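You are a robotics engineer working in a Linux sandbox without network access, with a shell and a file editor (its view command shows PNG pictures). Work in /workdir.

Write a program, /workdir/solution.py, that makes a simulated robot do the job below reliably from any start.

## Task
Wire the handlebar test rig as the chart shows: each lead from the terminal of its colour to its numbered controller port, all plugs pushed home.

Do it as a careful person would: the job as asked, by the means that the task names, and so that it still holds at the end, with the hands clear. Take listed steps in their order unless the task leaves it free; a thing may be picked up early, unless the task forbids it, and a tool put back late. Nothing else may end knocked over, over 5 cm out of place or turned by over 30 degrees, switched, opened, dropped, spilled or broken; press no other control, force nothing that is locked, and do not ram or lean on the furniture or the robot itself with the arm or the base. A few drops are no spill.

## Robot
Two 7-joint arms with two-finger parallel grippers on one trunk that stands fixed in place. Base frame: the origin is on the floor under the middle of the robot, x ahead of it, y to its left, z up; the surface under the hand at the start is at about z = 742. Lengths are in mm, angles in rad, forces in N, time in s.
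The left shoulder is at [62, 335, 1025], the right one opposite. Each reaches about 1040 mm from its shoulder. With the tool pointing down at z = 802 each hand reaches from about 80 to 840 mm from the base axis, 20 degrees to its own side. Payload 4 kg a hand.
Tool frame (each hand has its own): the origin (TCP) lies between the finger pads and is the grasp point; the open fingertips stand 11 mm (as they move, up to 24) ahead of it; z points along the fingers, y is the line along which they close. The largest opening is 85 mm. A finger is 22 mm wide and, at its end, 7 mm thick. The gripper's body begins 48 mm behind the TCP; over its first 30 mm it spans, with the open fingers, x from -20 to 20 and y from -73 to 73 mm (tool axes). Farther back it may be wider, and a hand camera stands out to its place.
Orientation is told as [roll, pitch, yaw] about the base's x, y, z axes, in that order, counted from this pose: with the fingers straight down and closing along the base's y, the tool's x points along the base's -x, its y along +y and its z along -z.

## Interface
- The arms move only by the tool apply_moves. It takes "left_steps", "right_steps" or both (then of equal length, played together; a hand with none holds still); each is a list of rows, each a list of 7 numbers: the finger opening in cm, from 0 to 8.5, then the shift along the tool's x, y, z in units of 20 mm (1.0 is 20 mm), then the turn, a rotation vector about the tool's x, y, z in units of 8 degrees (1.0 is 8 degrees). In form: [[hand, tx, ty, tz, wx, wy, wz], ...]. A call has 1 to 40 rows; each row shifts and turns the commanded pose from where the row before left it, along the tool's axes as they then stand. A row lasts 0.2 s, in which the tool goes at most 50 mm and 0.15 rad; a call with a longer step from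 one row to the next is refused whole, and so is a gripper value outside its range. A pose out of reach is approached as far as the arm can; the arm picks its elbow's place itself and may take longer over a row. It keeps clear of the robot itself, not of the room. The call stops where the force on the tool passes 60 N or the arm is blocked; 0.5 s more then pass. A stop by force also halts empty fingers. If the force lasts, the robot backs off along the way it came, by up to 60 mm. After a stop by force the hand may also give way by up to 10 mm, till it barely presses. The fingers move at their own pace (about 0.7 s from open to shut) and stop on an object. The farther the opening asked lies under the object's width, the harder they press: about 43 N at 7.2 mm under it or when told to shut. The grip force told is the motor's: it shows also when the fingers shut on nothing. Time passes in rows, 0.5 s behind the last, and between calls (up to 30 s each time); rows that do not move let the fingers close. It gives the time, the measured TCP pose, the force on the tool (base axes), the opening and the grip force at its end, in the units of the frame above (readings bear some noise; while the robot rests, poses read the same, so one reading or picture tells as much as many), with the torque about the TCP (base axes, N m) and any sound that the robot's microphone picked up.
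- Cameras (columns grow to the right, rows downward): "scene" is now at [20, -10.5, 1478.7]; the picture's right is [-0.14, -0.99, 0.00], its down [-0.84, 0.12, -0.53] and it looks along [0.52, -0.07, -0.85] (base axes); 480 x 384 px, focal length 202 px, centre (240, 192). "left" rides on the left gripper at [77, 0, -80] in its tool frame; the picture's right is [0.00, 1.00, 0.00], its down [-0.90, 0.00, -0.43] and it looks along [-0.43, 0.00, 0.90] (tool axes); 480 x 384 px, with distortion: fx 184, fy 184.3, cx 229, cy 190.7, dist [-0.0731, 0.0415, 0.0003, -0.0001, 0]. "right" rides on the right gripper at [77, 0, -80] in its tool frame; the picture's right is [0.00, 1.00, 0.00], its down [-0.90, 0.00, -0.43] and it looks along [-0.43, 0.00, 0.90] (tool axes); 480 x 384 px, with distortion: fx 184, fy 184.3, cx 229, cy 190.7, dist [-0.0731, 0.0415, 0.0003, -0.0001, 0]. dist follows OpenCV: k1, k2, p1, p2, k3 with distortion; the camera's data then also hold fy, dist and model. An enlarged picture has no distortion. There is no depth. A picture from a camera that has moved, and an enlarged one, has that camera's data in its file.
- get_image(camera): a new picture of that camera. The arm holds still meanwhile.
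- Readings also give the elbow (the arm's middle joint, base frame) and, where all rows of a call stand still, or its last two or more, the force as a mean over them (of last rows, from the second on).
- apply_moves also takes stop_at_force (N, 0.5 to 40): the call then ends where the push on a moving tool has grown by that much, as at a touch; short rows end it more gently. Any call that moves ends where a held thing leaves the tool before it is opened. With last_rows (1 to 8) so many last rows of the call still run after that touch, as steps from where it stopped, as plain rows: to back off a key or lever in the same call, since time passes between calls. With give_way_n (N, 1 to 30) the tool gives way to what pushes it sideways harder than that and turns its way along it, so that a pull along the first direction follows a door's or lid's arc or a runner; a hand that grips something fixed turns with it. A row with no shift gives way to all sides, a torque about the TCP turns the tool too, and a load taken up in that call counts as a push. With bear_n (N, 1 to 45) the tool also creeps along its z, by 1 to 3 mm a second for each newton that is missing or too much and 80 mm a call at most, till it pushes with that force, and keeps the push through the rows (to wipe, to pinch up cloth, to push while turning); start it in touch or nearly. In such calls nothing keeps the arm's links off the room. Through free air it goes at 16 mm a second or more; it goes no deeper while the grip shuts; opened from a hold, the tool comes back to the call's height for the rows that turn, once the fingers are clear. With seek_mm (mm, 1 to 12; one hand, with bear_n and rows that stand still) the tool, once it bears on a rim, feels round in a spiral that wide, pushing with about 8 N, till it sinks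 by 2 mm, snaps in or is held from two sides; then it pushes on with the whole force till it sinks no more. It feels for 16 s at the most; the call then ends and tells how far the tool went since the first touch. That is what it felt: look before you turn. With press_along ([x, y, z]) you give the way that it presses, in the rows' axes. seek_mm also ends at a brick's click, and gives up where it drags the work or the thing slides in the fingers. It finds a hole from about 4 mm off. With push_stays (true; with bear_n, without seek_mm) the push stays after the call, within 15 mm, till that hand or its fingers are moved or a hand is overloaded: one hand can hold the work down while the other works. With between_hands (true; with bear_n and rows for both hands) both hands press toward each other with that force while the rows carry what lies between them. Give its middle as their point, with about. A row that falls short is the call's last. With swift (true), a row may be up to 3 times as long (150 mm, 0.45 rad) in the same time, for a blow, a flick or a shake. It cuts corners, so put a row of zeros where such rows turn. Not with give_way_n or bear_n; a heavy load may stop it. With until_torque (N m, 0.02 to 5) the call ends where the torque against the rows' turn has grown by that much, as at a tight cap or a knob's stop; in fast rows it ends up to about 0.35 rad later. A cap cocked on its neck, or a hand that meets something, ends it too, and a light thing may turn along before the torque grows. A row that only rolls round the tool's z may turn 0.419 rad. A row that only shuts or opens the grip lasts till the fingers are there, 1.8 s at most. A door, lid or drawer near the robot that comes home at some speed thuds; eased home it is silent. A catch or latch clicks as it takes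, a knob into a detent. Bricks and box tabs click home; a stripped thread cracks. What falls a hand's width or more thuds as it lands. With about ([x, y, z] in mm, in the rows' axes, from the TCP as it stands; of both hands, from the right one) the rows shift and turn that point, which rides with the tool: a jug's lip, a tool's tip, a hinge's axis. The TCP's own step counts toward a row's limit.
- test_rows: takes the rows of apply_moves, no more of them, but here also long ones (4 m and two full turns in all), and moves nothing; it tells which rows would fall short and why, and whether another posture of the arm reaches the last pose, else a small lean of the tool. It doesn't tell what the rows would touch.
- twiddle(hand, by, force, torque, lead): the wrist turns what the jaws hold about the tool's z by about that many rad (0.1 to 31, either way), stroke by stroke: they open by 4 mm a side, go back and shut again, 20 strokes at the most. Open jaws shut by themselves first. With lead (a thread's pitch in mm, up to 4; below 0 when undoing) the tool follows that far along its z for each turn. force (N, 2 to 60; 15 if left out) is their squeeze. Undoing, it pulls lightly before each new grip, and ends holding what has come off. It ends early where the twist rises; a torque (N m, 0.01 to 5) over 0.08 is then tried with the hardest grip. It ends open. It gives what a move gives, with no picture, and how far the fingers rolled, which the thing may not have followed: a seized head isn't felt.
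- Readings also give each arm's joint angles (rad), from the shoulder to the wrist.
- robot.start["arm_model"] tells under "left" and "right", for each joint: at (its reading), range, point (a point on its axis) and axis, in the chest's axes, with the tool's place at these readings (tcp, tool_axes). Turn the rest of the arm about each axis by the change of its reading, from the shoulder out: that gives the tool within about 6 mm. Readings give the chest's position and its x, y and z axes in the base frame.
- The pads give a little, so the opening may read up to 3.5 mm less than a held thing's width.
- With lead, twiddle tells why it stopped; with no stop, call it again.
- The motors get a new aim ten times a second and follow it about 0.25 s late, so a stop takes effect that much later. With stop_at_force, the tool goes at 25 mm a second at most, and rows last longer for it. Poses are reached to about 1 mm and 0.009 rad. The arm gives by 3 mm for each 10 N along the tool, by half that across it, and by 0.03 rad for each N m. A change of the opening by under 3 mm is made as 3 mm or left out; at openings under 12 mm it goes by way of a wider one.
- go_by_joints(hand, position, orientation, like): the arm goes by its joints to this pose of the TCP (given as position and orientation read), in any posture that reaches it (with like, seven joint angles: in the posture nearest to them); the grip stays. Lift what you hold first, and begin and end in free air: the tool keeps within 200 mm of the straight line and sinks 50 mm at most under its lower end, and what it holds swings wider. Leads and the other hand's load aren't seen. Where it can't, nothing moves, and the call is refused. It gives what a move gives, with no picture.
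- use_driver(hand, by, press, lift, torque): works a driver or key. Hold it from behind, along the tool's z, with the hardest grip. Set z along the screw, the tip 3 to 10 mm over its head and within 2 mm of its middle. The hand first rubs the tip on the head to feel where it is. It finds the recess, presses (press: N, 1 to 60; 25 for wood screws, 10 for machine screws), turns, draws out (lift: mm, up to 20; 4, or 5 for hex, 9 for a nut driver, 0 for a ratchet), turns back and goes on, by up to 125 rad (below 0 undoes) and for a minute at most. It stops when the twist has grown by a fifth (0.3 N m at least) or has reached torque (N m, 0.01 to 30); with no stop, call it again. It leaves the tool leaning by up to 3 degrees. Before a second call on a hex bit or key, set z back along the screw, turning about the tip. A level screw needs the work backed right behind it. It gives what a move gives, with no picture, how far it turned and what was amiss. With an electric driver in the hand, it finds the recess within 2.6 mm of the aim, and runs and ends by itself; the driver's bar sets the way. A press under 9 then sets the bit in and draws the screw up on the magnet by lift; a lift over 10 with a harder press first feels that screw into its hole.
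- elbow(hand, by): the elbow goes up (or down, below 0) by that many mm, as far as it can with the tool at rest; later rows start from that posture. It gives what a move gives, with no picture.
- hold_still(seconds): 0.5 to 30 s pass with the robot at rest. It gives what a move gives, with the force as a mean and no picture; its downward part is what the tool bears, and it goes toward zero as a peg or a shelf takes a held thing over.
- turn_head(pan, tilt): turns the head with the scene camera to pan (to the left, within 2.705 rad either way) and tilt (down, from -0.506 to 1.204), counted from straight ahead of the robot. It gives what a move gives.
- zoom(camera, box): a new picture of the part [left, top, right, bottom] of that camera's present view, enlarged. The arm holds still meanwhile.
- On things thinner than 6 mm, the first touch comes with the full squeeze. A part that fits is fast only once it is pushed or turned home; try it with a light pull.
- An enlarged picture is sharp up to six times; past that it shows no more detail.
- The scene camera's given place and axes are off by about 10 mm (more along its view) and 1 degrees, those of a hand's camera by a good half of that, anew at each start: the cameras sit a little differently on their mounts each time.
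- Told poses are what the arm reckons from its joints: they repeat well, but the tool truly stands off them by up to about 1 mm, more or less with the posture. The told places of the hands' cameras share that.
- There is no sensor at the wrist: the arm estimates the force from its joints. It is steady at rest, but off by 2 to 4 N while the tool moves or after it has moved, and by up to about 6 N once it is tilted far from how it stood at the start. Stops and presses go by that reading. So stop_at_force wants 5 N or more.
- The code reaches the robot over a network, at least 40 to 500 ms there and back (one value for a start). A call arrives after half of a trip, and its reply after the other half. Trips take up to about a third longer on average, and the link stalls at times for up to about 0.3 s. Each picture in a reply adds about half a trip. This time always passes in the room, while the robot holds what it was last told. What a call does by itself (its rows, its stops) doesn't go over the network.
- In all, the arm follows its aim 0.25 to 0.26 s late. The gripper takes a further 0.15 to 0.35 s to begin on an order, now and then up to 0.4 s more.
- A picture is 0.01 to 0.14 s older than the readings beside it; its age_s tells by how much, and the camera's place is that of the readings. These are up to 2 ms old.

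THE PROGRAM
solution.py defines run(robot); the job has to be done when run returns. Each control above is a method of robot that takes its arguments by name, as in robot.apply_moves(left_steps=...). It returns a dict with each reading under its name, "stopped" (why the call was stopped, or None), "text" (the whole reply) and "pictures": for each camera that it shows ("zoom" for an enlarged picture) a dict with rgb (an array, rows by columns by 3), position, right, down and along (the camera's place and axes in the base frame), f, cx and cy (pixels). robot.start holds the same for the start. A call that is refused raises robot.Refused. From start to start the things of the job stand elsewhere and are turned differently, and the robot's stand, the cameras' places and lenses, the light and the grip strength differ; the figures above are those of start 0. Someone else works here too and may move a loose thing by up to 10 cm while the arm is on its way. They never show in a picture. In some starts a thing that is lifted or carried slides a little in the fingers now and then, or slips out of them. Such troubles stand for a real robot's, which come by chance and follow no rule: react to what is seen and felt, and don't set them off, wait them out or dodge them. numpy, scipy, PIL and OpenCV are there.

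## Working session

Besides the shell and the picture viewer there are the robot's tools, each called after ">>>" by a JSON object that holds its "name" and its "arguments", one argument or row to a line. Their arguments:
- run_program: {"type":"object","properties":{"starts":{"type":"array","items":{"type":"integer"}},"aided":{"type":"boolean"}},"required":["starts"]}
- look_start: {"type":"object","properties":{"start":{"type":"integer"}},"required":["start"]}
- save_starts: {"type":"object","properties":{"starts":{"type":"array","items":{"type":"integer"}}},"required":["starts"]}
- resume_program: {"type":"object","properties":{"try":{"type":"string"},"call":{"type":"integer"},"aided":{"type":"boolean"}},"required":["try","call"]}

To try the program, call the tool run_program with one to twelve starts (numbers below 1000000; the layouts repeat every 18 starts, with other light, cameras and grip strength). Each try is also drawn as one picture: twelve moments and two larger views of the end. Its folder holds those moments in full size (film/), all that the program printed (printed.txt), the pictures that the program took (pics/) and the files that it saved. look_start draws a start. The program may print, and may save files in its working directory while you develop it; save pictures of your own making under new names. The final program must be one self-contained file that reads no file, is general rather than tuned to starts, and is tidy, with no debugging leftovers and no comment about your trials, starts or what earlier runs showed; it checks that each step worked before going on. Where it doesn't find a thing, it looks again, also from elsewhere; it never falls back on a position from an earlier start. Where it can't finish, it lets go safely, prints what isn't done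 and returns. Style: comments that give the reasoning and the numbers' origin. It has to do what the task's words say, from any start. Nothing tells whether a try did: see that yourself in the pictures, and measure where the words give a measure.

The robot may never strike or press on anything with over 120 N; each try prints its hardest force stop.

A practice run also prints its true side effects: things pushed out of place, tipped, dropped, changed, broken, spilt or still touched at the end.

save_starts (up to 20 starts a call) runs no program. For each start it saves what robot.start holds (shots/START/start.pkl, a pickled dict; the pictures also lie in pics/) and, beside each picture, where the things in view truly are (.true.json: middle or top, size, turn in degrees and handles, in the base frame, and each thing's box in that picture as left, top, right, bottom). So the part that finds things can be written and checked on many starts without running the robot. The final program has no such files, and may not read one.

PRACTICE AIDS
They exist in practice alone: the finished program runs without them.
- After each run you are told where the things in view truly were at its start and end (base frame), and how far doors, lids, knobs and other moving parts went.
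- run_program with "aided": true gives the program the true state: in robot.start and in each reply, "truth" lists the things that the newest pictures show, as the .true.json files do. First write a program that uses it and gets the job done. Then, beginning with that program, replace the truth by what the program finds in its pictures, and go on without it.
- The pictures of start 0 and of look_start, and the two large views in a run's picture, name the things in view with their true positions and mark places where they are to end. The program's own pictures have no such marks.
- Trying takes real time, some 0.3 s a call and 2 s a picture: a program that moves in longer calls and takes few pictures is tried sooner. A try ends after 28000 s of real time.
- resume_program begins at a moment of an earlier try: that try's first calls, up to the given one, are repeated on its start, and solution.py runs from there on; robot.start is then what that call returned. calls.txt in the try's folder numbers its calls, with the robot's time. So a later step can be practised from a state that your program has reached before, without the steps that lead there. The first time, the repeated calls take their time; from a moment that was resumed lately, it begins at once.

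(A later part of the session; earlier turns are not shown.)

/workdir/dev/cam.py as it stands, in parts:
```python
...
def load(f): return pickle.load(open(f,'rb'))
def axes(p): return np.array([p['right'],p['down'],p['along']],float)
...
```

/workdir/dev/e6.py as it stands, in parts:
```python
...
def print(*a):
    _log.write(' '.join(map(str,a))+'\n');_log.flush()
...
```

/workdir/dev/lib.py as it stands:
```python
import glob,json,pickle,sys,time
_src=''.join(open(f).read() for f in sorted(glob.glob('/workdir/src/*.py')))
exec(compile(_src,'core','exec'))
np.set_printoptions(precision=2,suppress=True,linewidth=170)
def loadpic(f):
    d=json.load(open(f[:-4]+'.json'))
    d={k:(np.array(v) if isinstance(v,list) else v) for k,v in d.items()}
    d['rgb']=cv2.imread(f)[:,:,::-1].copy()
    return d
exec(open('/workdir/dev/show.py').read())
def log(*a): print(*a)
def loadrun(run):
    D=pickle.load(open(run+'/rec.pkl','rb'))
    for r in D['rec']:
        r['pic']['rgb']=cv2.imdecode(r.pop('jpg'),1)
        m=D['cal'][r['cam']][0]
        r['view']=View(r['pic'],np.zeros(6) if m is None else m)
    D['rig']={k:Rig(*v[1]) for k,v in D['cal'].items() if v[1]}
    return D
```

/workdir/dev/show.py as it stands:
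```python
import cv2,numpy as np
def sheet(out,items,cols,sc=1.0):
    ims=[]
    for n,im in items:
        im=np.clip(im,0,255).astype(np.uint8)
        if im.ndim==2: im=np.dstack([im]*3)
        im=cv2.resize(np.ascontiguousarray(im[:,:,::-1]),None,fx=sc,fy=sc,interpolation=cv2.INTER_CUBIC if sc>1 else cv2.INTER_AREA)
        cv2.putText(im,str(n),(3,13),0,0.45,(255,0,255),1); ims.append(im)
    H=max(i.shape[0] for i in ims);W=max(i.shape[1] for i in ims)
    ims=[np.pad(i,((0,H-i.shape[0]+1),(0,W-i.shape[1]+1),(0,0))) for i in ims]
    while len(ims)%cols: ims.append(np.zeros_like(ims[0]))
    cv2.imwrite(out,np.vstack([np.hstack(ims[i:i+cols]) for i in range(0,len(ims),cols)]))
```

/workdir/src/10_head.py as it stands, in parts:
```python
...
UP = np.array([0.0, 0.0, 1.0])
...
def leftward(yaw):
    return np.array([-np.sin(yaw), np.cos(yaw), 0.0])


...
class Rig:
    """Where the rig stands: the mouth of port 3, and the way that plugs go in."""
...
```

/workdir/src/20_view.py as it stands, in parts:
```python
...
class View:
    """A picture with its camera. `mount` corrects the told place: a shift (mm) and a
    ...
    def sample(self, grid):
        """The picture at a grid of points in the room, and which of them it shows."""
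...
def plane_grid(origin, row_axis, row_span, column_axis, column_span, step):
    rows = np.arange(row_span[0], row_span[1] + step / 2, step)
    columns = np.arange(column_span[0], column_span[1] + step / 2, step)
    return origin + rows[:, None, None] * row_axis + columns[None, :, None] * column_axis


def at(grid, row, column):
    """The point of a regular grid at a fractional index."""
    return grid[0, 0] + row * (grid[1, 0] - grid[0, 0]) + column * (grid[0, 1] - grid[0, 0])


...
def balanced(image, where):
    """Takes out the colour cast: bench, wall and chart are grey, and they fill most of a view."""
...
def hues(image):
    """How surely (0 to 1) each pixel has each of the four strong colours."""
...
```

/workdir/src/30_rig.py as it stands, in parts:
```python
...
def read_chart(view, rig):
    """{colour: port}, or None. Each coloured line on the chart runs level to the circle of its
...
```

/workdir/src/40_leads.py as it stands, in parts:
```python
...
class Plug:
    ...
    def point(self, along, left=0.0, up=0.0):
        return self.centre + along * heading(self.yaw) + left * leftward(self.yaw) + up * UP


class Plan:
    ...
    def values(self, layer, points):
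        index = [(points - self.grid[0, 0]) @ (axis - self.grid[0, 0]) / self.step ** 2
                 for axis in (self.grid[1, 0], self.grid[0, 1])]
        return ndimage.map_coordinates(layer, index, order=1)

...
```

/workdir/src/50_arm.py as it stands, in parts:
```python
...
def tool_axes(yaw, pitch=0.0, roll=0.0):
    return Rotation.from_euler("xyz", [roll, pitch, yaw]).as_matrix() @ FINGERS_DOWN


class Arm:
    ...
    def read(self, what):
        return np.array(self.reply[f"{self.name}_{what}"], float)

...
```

```bash
cd /workdir && cat > dev/t3.py <<'EOF'
exec(open('dev/lib.py').read())
D=loadrun('runs/010_start2'); rig=D['rig']['scene']
R=D['rec']
for r in R:
    if 'look_in_hand' in r['who']:
        s=r['state']; h=r['cam']; p=np.array(s[h+'_position']); ro,pi,ya=s[h+'_orientation']; A=tool_axes(ya,pi,ro)
        pl=[t for t in r['truth'] if 'plug' in t['name']]
        if not pl: print(r['n'],'none'); continue
        t=min(pl,key=lambda t:np.linalg.norm(np.array(t['centre'])-p))
        print(r['n'],r['who'][2],t['name'][:6],(np.array(t['centre'])-p)@A, t['yaw'],t['tilt'], 'tool',np.degrees([ro,pi,ya]).round(1), s[h+'_opening'], r['pic']['f'], ((r['view'].position-p)@A).round(1))
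sheet('v/a.png',[(R[i]['n'],R[i]['pic']['rgb'][:300,140:340]) for i in (19,40,65,72)],4,2.2)
EOF
python3 dev/t3.py
```

```text
42 pick blue l [-2.31 -0.3  18.99] -86.0 90 tool [-0.2  0.4  4.1] 11.9 779.1 [ 81.5   3.4 -80.7]
45 insert blue l [-2.6  -0.17 19.29] -90.0 90 tool [-0.1  0.3  0.2] 11.9 779.1 [ 81.3   2.8 -80. ]
49 insert blue l [-2.56 -0.42 19.07] -90.0 90 tool [-0.3  0.8  0.3] 11.9 779.1 [ 81.4   3.2 -80.7]
63 pick blue l [-1.64  0.41 19.1 ] -14.0 90 tool [-0.3 -0.1 76. ] 11.9 770.9 [ 77.5  -0.1 -81.9]
66 insert blue l [-1.66 -0.09 18.3 ] -90.0 90 tool [ 0.3 -0.1  0.1] 11.9 770.9 [ 77.    0.2 -82. ]
70 insert blue l [-2.13 -0.43 18.78] -90.0 90 tool [0.4 0.4 0. ] 11.9 770.9 [ 77.    0.1 -82.2]
84 pick yellow [-0.66 -0.79 19.4 ] -73.0 90 tool [ 0.2  0.1 16.6] 11.9 779.1 [ 81.5   3.1 -80.4]
87 insert yellow [-1.04 -0.34 19.3 ] -90.0 90 tool [0.1 0.1 0.2] 11.9 779.1 [ 81.4   3.2 -80.4]
92 insert yellow [-1.21 -0.3  19.68] -90.0 89 tool [0.  1.2 0.2] 11.9 779.1 [ 81.6   3.  -80.3]
106 pick yellow [-1.64 -0.29 20.  ] -69.0 90 tool [ 0.   0.1 20.9] 11.9 779.1 [ 81.4   3.  -80.4]
109 insert yellow [-1.5   0.39 20.29] -90.0 90 tool [0.  0.3 0.3] 11.9 779.1 [ 81.6   3.  -80.4]
114 insert yellow [-1.88 -0.4  19.97] -90.0 89 tool [-0.3  1.1  0. ] 11.9 779.1 [ 81.2   3.2 -80.7]
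128 pick green  [-1.56  0.14 19.1 ] -91.0 90 tool [ 0.  -0.1 -1.4] 11.9 770.9 [ 77.4   0.1 -81.8]
131 insert green  [-1.58  0.27 19.1 ] -90.0 90 tool [ 0.1 -0.1 -0.4] 11.9 770.9 [ 77.3   0.3 -81.9]
136 insert green  [-2.07 -0.52 19.17] -90.0 89 tool [ 0.4  0.8 -0.5] 11.9 770.9 [ 76.9   0.3 -81.8]
150 pick green  [-1.55 -0.14 19.1 ] -33.0 90 tool [-0.1  0.  56.8] 11.9 770.9 [ 77.3  -0.2 -81.8]
153 insert green  [-1.64  0.3  19.51] -90.0 90 tool [ 0.3 -0.2  0.1] 11.9 770.9 [ 77.5   0.4 -82. ]
159 insert green  [-1.58 -0.52 18.36] -90.0 90 tool [ 0.7  1.5 -0.1] 11.9 770.9 [ 76.8  -0.1 -82.1]
173 pick red le [-1.77 -0.27 18.  ] -91.0 88 tool [ 0.  -0.1 -0.9] 11.9 779.1 [ 81.3   3.2 -80.2]
187 pick red le [-0.36  0.29 19.8 ] 11.0 67 tool [-0.2 -0.4 88.6] 12.7 770.9 [ 77.6  -0.5 -82.1]
190 insert red le [-0.02 -0.04 20.3 ] -77.0 67 tool [ 0.1 -0.2 -0.1] 12.7 770.9 [ 77.4  -0.  -82. ]
198 insert red le [-0.47 -0.58 19.62] -75.0 62 tool [ 0.8  4.6 -0.5] 12.7 770.9 [ 77.2   0.2 -82. ]
212 pick red le [-1.4   0.31 14.9 ] 54.0 70 tool [ -0.1   0.  143.8] 11.9 770.9 [ 78.1  -0.  -82.1]
215 insert red le [-2.1  -0.27 15.  ] -89.0 71 tool [ 0.3  0.  -0.1] 11.9 770.9 [ 77.    0.2 -82.2]
223 insert red le [-2.05 -0.5  14.88] -91.0 66 tool [ 1.6  4.4 -1.1] 11.9 770.9 [ 77.2   0.1 -81.9]
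```

View /workdir/v/a.png

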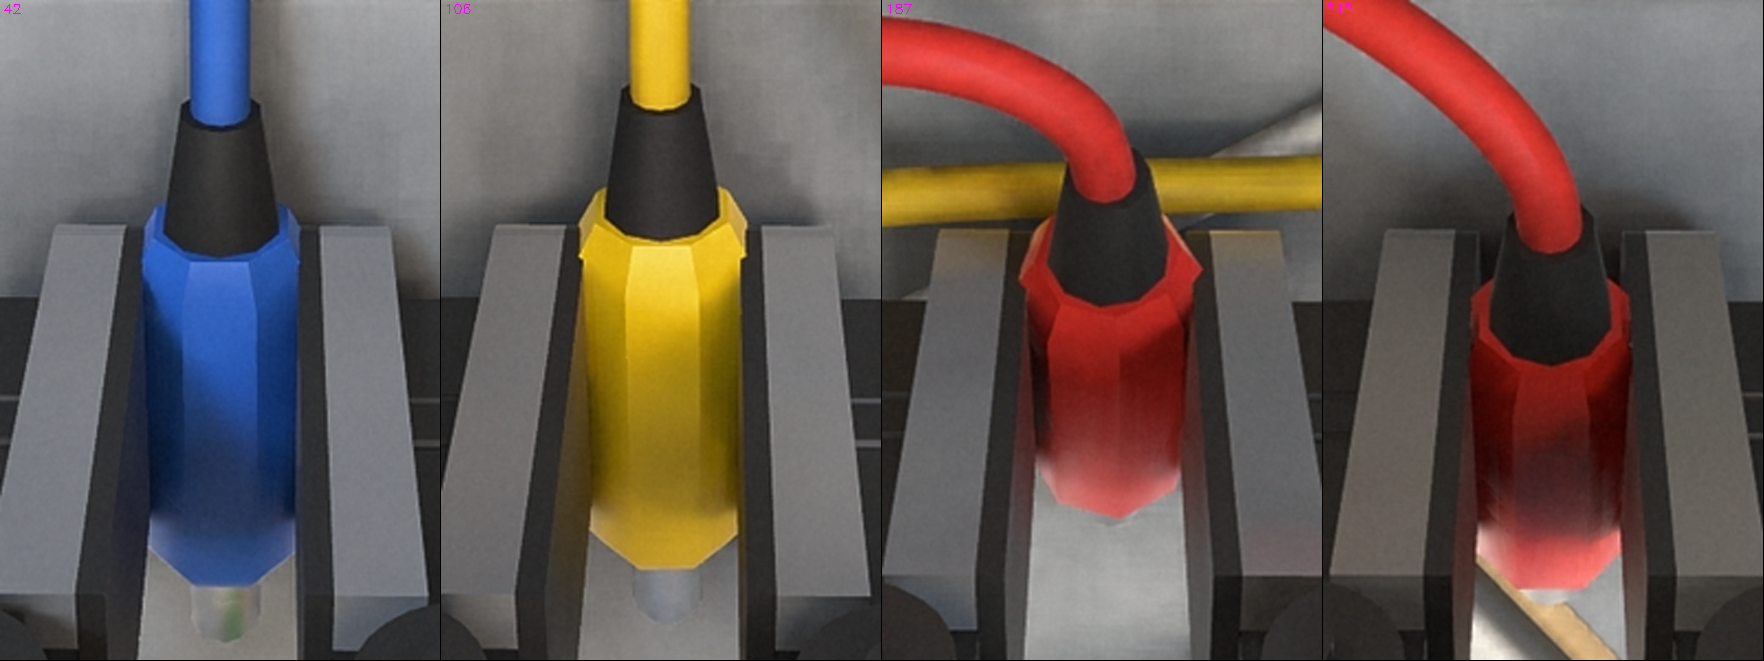

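```bash
cd /workdir && cat > dev/t6.py <<'EOF'
exec(open('dev/lib.py').read())
def feats(view,position,axes):
    middle=position+axes@[0,0,19.]
    sight=middle-view.position; sight/=np.linalg.norm(sight)
    side=axes[:,1]; fwd=np.cross(side,sight); fwd*=np.sign(fwd@-axes[:,0]); fwd/=np.linalg.norm(fwd)
    step=0.1
    grid=plane_grid(middle,fwd,(-28,32),side,(-8,8),step)
    im,_=view.sample(grid)
    light=np.log(im+12)
    line=light[:,72:89].mean(1)
    d=ndimage.gaussian_filter1d(line,1.5,axis=0,order=1)
    b=ndimage.gaussian_filter1d(line.max(1),1.5,order=1)
    dark=line.max(1)
    best=max(((min(-b[i],b[j]),i,j) for i in range(5,330) for j in range(i+30,i+90)))
    _,i,j=best
    def peak(sig,k,r=4):
        k=k-r+np.argmax(sig[k-r:k+r+1]); w=np.maximum(sig[k-r:k+r+1]-0.5*sig[k],0); return k-r+w@np.arange(2*r+1)/w.sum()
    ua,ub=peak(-b,i),peak(b,j)
    e=np.linalg.norm(d,axis=1); e=e-ndimage.median_filter(e,21)
    seg=e[j+140:j+290]; k=j+140+np.argmax(seg>0.5*seg.max()); uc=peak(e,k+2)
    row=int(ua+0.45*(ub-ua))
    ac=ndimage.gaussian_filter1d(im[row-6:row+7].max(-1).mean(0),1.2,order=1)
    l=peak(-ac,30+np.argmax(-ac[30:60])); r=peak(ac,100+np.argmax(ac[100:131]))
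    return grid,im,(ua,ub,uc,row,l,r)
if __name__=='__main__':
  items=[]
  for run in sys.argv[1:]:
    D=loadrun(run)
    for r in D['rec']:
      if 'look_in_hand' in r['who']:
        s=r['state']; h=r['cam']; p=np.array(s[h+'_position']); ro,pi,ya=s[h+'_orientation']; A=tool_axes(ya,pi,ro)
        t=min([t for t in r['truth'] if 'plug' in t['name']],key=lambda t:np.linalg.norm(np.array(t['centre'])-p))
        grid,im,(ua,ub,uc,row,l,rr)=feats(r['view'],p,A)
        c=(np.array(t['centre'])-p)@A; pit=np.radians(90-t['tilt'])-pi
        cam=(r['view'].position-p)@A
        al=np.array([-np.cos(pit),0,np.sin(pit)]); up=np.array([-np.sin(pit),0,-np.cos(pit)])
        out=[]
        for u,hgt in ((ua,2),(ub,4),(uc,5.5),(row,0)):
            q=(at(grid,u,80)-p)@A; ray=q-cam; k=(hgt-(cam-c)@up)/(ray@up); out.append((cam+k*ray-c)@al)
        print(r['n'],t['name'][:3],h[0],np.round(out,1),'w %.2f'%((rr-l)*0.1*k),'mid %.2f'%((rr+l)/20-8),t['tilt'])
        for u in (ua,ub,uc): im[int(u),60:70]=(255,0,255)
        im[row,int(l)-2:int(l)]=(255,0,255); im[row,int(rr):int(rr)+2]=(255,0,255)
        items.append((r['n'],im))
  sheet('v/a.png',items,13,0.8)
EOF
python3 dev/t6.py runs/010_start2
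```

```text
42 blu r [-0.1 10.4 38.2  7.1] w 5.47 mid 0.61 90
45 blu r [-24.5 -15.4  12.9 -18.6] w 7.17 mid -0.61 90
49 blu r [-24.  -14.8  13.4 -18.2] w 7.20 mid -0.31 90
63 blu l [-0.7  6.9 31.6  5. ] w nan mid nan 90/workdir/dev/t6.py:17: RuntimeWarning: invalid value encountered in scalar divide
  k=k-r+np.argmax(sig[k-r:k+r+1]); w=np.maximum(sig[k-r:k+r+1]-0.5*sig[k],0); return k-r+w@np.arange(2*r+1)/w.sum()
Traceback (most recent call last):
  File "/workdir/dev/t6.py", line 42, in <module>
    im[row,int(l)-2:int(l)]=(255,0,255); im[row,int(rr):int(rr)+2]=(255,0,255)
                                                ~~~^^^^
ValueError: cannot convert float NaN to integer
```

View /workdir/v/a.png

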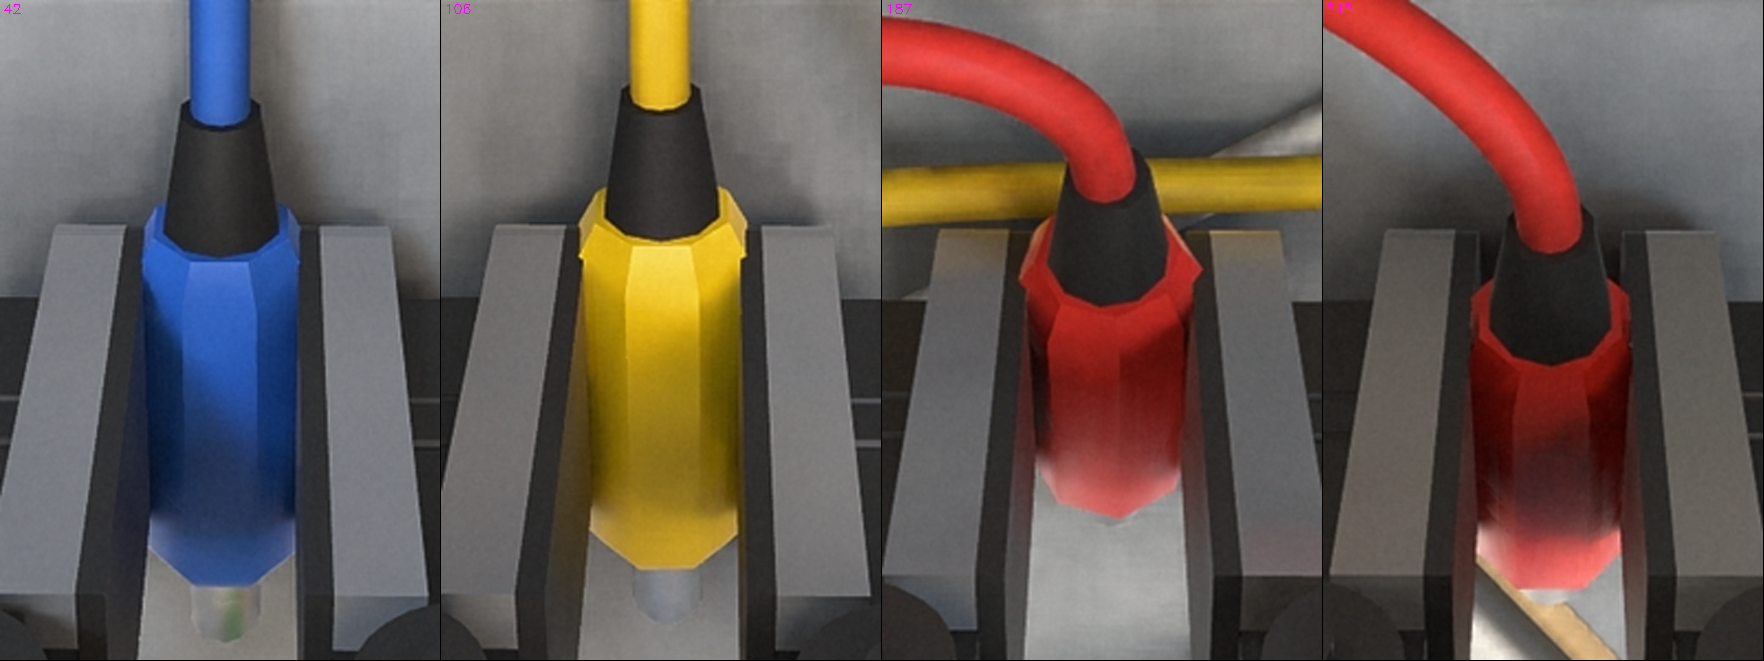

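```bash
cd /workdir && sed -i 's/        for u in (ua,ub,uc): im\[int(u),60:70\]=(255,0,255)/        ua,ub,uc,l,rr=np.nan_to_num([ua,ub,uc,l,rr],nan=5)\n&/' dev/t6.py && python3 dev/t6.py runs/010_start2 2>/dev/null
```

```text
42 blu r [-0.1 10.4 38.2  7.1] w 5.47 mid 0.61 90
45 blu r [-24.5 -15.4  12.9 -18.6] w 7.17 mid -0.61 90
49 blu r [-24.  -14.8  13.4 -18.2] w 7.20 mid -0.31 90
63 blu l [-0.7  6.9 31.6  5. ] w nan mid nan 90
66 blu l [-17.5 -14.2  13.8 -14.2] w 7.94 mid 0.06 90
70 blu l [ 2.1 12.6 34.4  9.2] w 8.69 mid -0.99 90
84 yel r [-23.7 -14.6  13.5 -17.9] w 7.14 mid -0.44 90
87 yel r [-22.5 -14.9  13.4 -17.3] w 7.44 mid -0.35 90
92 yel r [-24.1 -15.   13.4 -18.2] w 7.22 mid -0.34 89
106 yel r [-24.1 -15.   13.1 -18.2] w 7.18 mid -0.50 90
109 yel r [-23.9 -14.8  19.7 -18.1] w 7.23 mid -0.48 90
114 yel r [-23.9 -14.8  13.6 -18.1] w 7.17 mid -0.42 89
128 gre l [ 1.6 12.3 32.9  8.7] w 8.74 mid -0.96 90
131 gre l [-16.5 -13.8  20.  -13.5] w 8.03 mid 0.19 90
136 gre l [-28.  -24.   -8.9 -24.7] w 5.27 mid -0.20 89
150 gre l [-20.3 -14.5  13.5 -15.9] w 7.71 mid -0.23 90
153 gre l [ 3.8 13.1 34.3 10.4] w nan mid nan 90
159 gre l [-23.3 -16.5  14.1 -18.6] w 6.79 mid -0.07 90
173 red r [-24.2 -15.2  12.5 -18.3] w 7.15 mid -0.36 88
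187 red l [-24.5 -15.6  13.5 -16.3] w 7.86 mid -0.38 67
190 red l [-23.2 -13.9  16.8 -14.9] w 7.93 mid -0.17 67
198 red l [-24.7 -15.3  23.3 -16.3] w 7.81 mid 0.26 62
212 red l [-23.7 -14.5  13.9 -15.6] w 7.83 mid 0.07 70
215 red l [-22.3 -13.   26.9 -14.3] w 7.91 mid 0.20 71
223 red l [-23.4 -14.1  39.1 -15.4] w 7.81 mid 0.10 66
```

View /workdir/v/a.png

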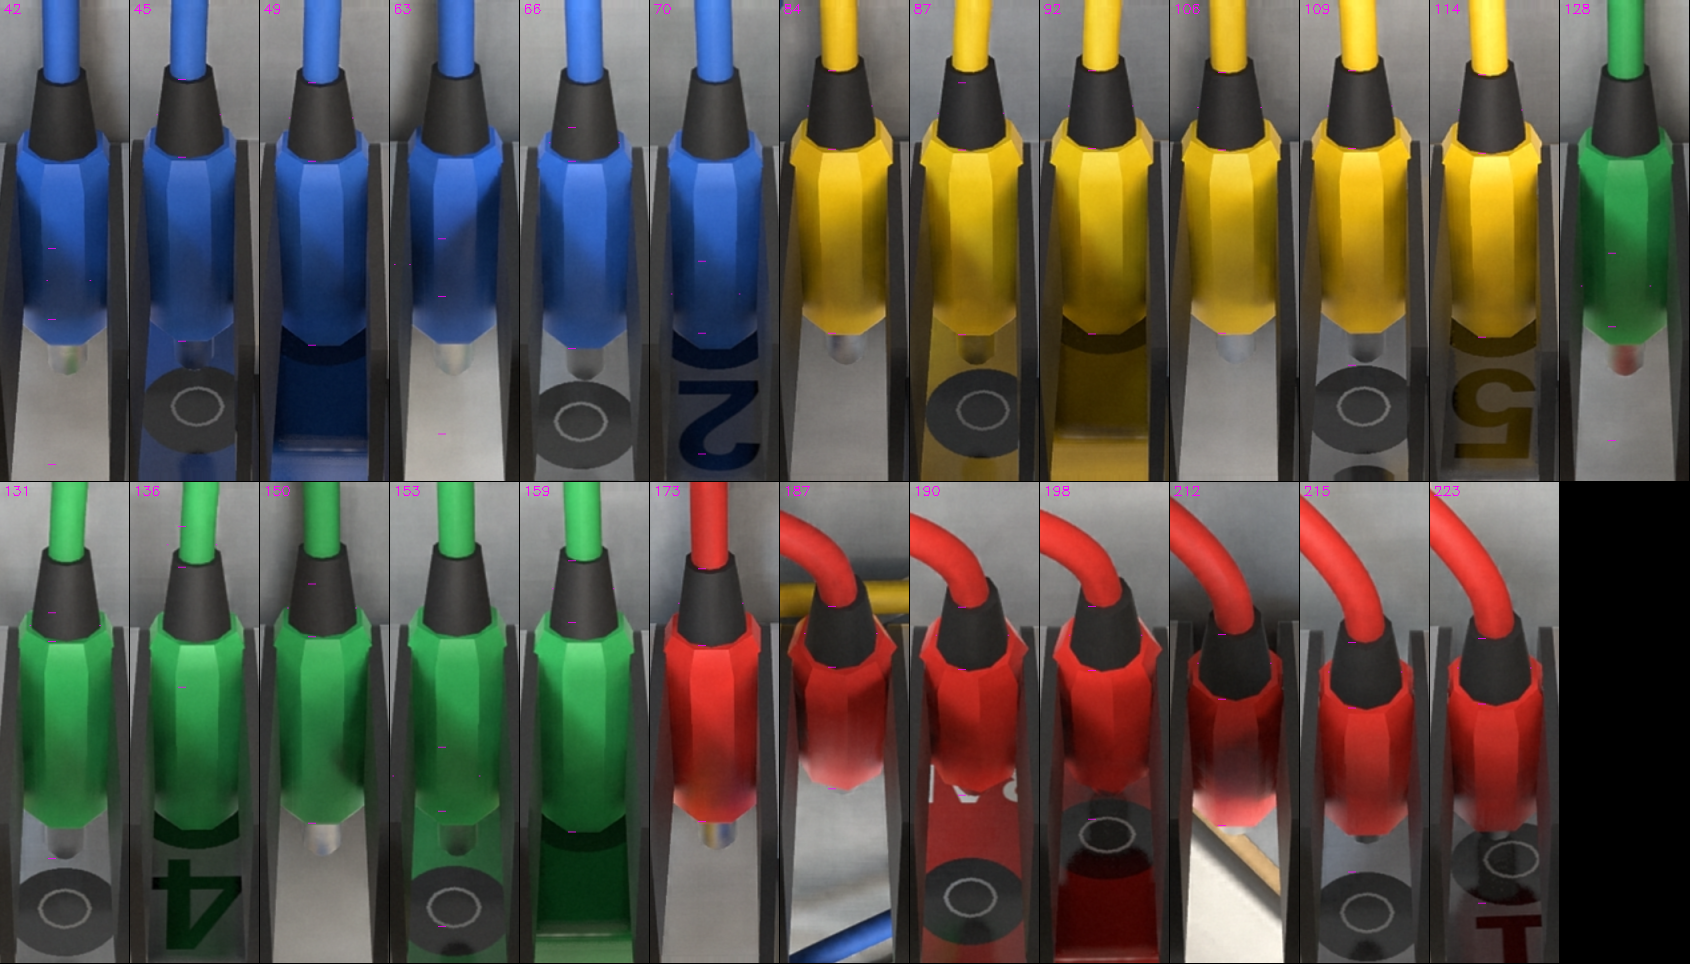

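```bash
cd /workdir && sed -i 's/range(i+30,i+90)/range(i+50,i+120)/; s/seg=e\[j+140:j+290\]; k=j+140+np.argmax(seg>0.5\*seg.max())/seg=e[j+110:j+290]; k=j+110+np.argmax(seg>0.2*seg.max())/' dev/t6.py && python3 dev/t6.py runs/010_start2 2>/dev/null
```

```text
42 blu r [-23.9 -14.8  13.4 -18.1] w 7.14 mid -0.23 90
45 blu r [-24.5 -15.4  12.9 -18.6] w 7.17 mid -0.61 90
49 blu r [-24.  -14.8  13.4 -18.1] w 7.23 mid -0.30 90
63 blu l [-23.6 -14.5  13.8 -17.9] w 7.04 mid 0.19 90
66 blu l [-23.3 -14.2  13.8 -17.6] w 7.07 mid 0.05 90
70 blu l [-23.5 -14.4  13.9 -17.8] w 7.12 mid 0.11 90
84 yel r [-23.7 -14.5  13.5 -17.9] w 7.14 mid -0.44 90
87 yel r [-24.  -14.9  13.4 -18.2] w 7.18 mid -0.36 90
92 yel r [-24.1 -15.   13.4 -18.2] w 7.22 mid -0.34 89
106 yel r [-24.1 -15.   13.1 -18.2] w 7.18 mid -0.50 90
109 yel r [-23.9 -14.8  13.4 -18.1] w 7.23 mid -0.48 90
114 yel r [-23.9 -14.8  13.6 -18.1] w 7.17 mid -0.42 89
128 gre l [-23.3 -14.1  13.9 -17.6] w 7.09 mid 0.12 90
131 gre l [-23.2 -13.8  14.2 -17.4] w 7.12 mid 0.18 90
136 gre l [-23.4 -14.   14.1 -17.5] w 7.13 mid 0.30 89
150 gre l [-23.7 -14.5  13.5 -18. ] w 7.08 mid -0.22 90
153 gre l [-23.6 -14.4  13.9 -17.9] w 7.14 mid 0.35 90
159 gre l [-23.3 -14.1  14.1 -17.6] w 7.09 mid -0.06 90
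173 red r [-24.2 -15.2  12.5 -18.3] w 7.15 mid -0.36 88
187 red l [-24.5 -15.6  13.5 -16.3] w 7.86 mid -0.38 67
190 red l [-23.2 -13.9  16.8 -14.9] w 7.93 mid -0.17 67
198 red l [-24.7 -15.3  23.3 -16.3] w 7.81 mid 0.26 62
212 red l [-23.7 -14.5  13.9 -15.6] w 7.83 mid 0.07 70
215 red l [-22.3 -13.   15.2 -14.3] w 7.91 mid 0.20 71
223 red l [-23.4 -14.1  17.  -15.4] w 7.81 mid 0.10 66
```

```bash
cd /workdir && cat > dev/t7.py <<'EOF'
exec(open('dev/lib.py').read())
items=[]
for s in (1,12,13):
    D=pickle.load(open(f'runs/009_start{s}/D.pkl','rb'))
    print({k:type(v).__name__ for k,v in D.items()})
    L=pickle.load(open('dev/layouts.pkl','rb'))[s]; rig=Rig(np.array([L[0],L[1],784.]),0.)
    k=[k for k in D if 'chart' in k][0]; p=D[k]
    while not (isinstance(p,dict) and 'rgb' in p): p=p[0] if isinstance(p,(list,tuple)) else list(p.values())[0]
    view=View(p)
    grid = plane_grid(rig.point(200, 0), -UP, (-520, -60), -leftward(rig.yaw), (-330, 330), 1.5)
    image, shown = view.sample(grid); b=balanced(image,shown); h=hues(b)
    items+=[(s,b),('',255*np.dstack([np.maximum(h['red'],h['yellow']),np.maximum(h['green'],h['yellow']),h['blue']]))]
    print(read_chart(view,rig))
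sheet('v/a.png',items,2,1.3)
EOF
python3 dev/t7.py
```

```text
{'scene': 'tuple', 'chart': 'tuple', 'ovl': 'tuple', 'ovr': 'tuple', 'left0': 'tuple', 'left1': 'tuple', 'left2': 'tuple', 'left3': 'tuple', 'left4': 'tuple', 'left5': 'tuple', 'leftcal': 'tuple', 'leftn0': 'tuple', 'leftz0': 'tuple', 'leftl0': 'tuple', 'leftn1': 'tuple', 'leftz1': 'tuple', 'leftl1': 'tuple', 'leftn2': 'tuple', 'leftz2': 'tuple', 'leftl2': 'tuple', 'right0': 'tuple', 'right1': 'tuple', 'right2': 'tuple', 'right3': 'tuple', 'right4': 'tuple', 'right5': 'tuple', 'rightcal': 'tuple', 'rightn0': 'tuple', 'rightz0': 'tuple', 'rightl0': 'tuple', 'rightn1': 'tuple', 'rightz1': 'tuple', 'rightl1': 'tuple', 'rightn2': 'tuple', 'rightz2': 'tuple', 'rightl2': 'tuple'}
{'red': 1, 'yellow': 5, 'green': 4, 'blue': 2, 'white': 3}
{'scene': 'tuple', 'chart': 'tuple', 'ovl': 'tuple', 'ovr': 'tuple', 'left0': 'tuple', 'left1': 'tuple', 'left2': 'tuple', 'left3': 'tuple', 'left4': 'tuple', 'left5': 'tuple', 'leftcal': 'tuple', 'leftn0': 'tuple', 'leftz0': 'tuple', 'leftl0': 'tuple', 'leftn1': 'tuple', 'leftz1': 'tuple', 'leftl1': 'tuple', 'leftn2': 'tuple', 'leftz2': 'tuple', 'leftl2': 'tuple', 'right0': 'tuple', 'right1': 'tuple', 'right2': 'tuple', 'right3': 'tuple', 'right4': 'tuple', 'right5': 'tuple', 'rightcal': 'tuple', 'rightn0': 'tuple', 'rightz0': 'tuple', 'rightl0': 'tuple', 'rightn1': 'tuple', 'rightz1': 'tuple', 'rightl1': 'tuple', 'rightn2': 'tuple', 'rightz2': 'tuple', 'rightl2': 'tuple'}
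None
{'scene': 'tuple', 'chart': 'tuple', 'ovl': 'tuple', 'ovr': 'tuple', 'left0': 'tuple', 'left1': 'tuple', 'left2': 'tuple', 'left3': 'tuple', 'left4': 'tuple', 'left5': 'tuple', 'leftcal': 'tuple', 'leftn0': 'tuple', 'leftz0': 'tuple', 'leftl0': 'tuple', 'leftn1': 'tuple', 'leftz1': 'tuple', 'leftl1': 'tuple', 'leftn2': 'tuple', 'leftz2': 'tuple', 'leftl2': 'tuple', 'right0': 'tuple', 'right1': 'tuple', 'right2': 'tuple', 'right3': 'tuple', 'right4': 'tuple', 'right5': 'tuple', 'rightcal': 'tuple', 'rightn0': 'tuple', 'rightz0': 'tuple', 'rightl0': 'tuple', 'rightn1': 'tuple', 'rightz1': 'tuple', 'rightl1': 'tuple', 'rightn2': 'tuple', 'rightz2': 'tuple', 'rightl2': 'tuple'}
None
```

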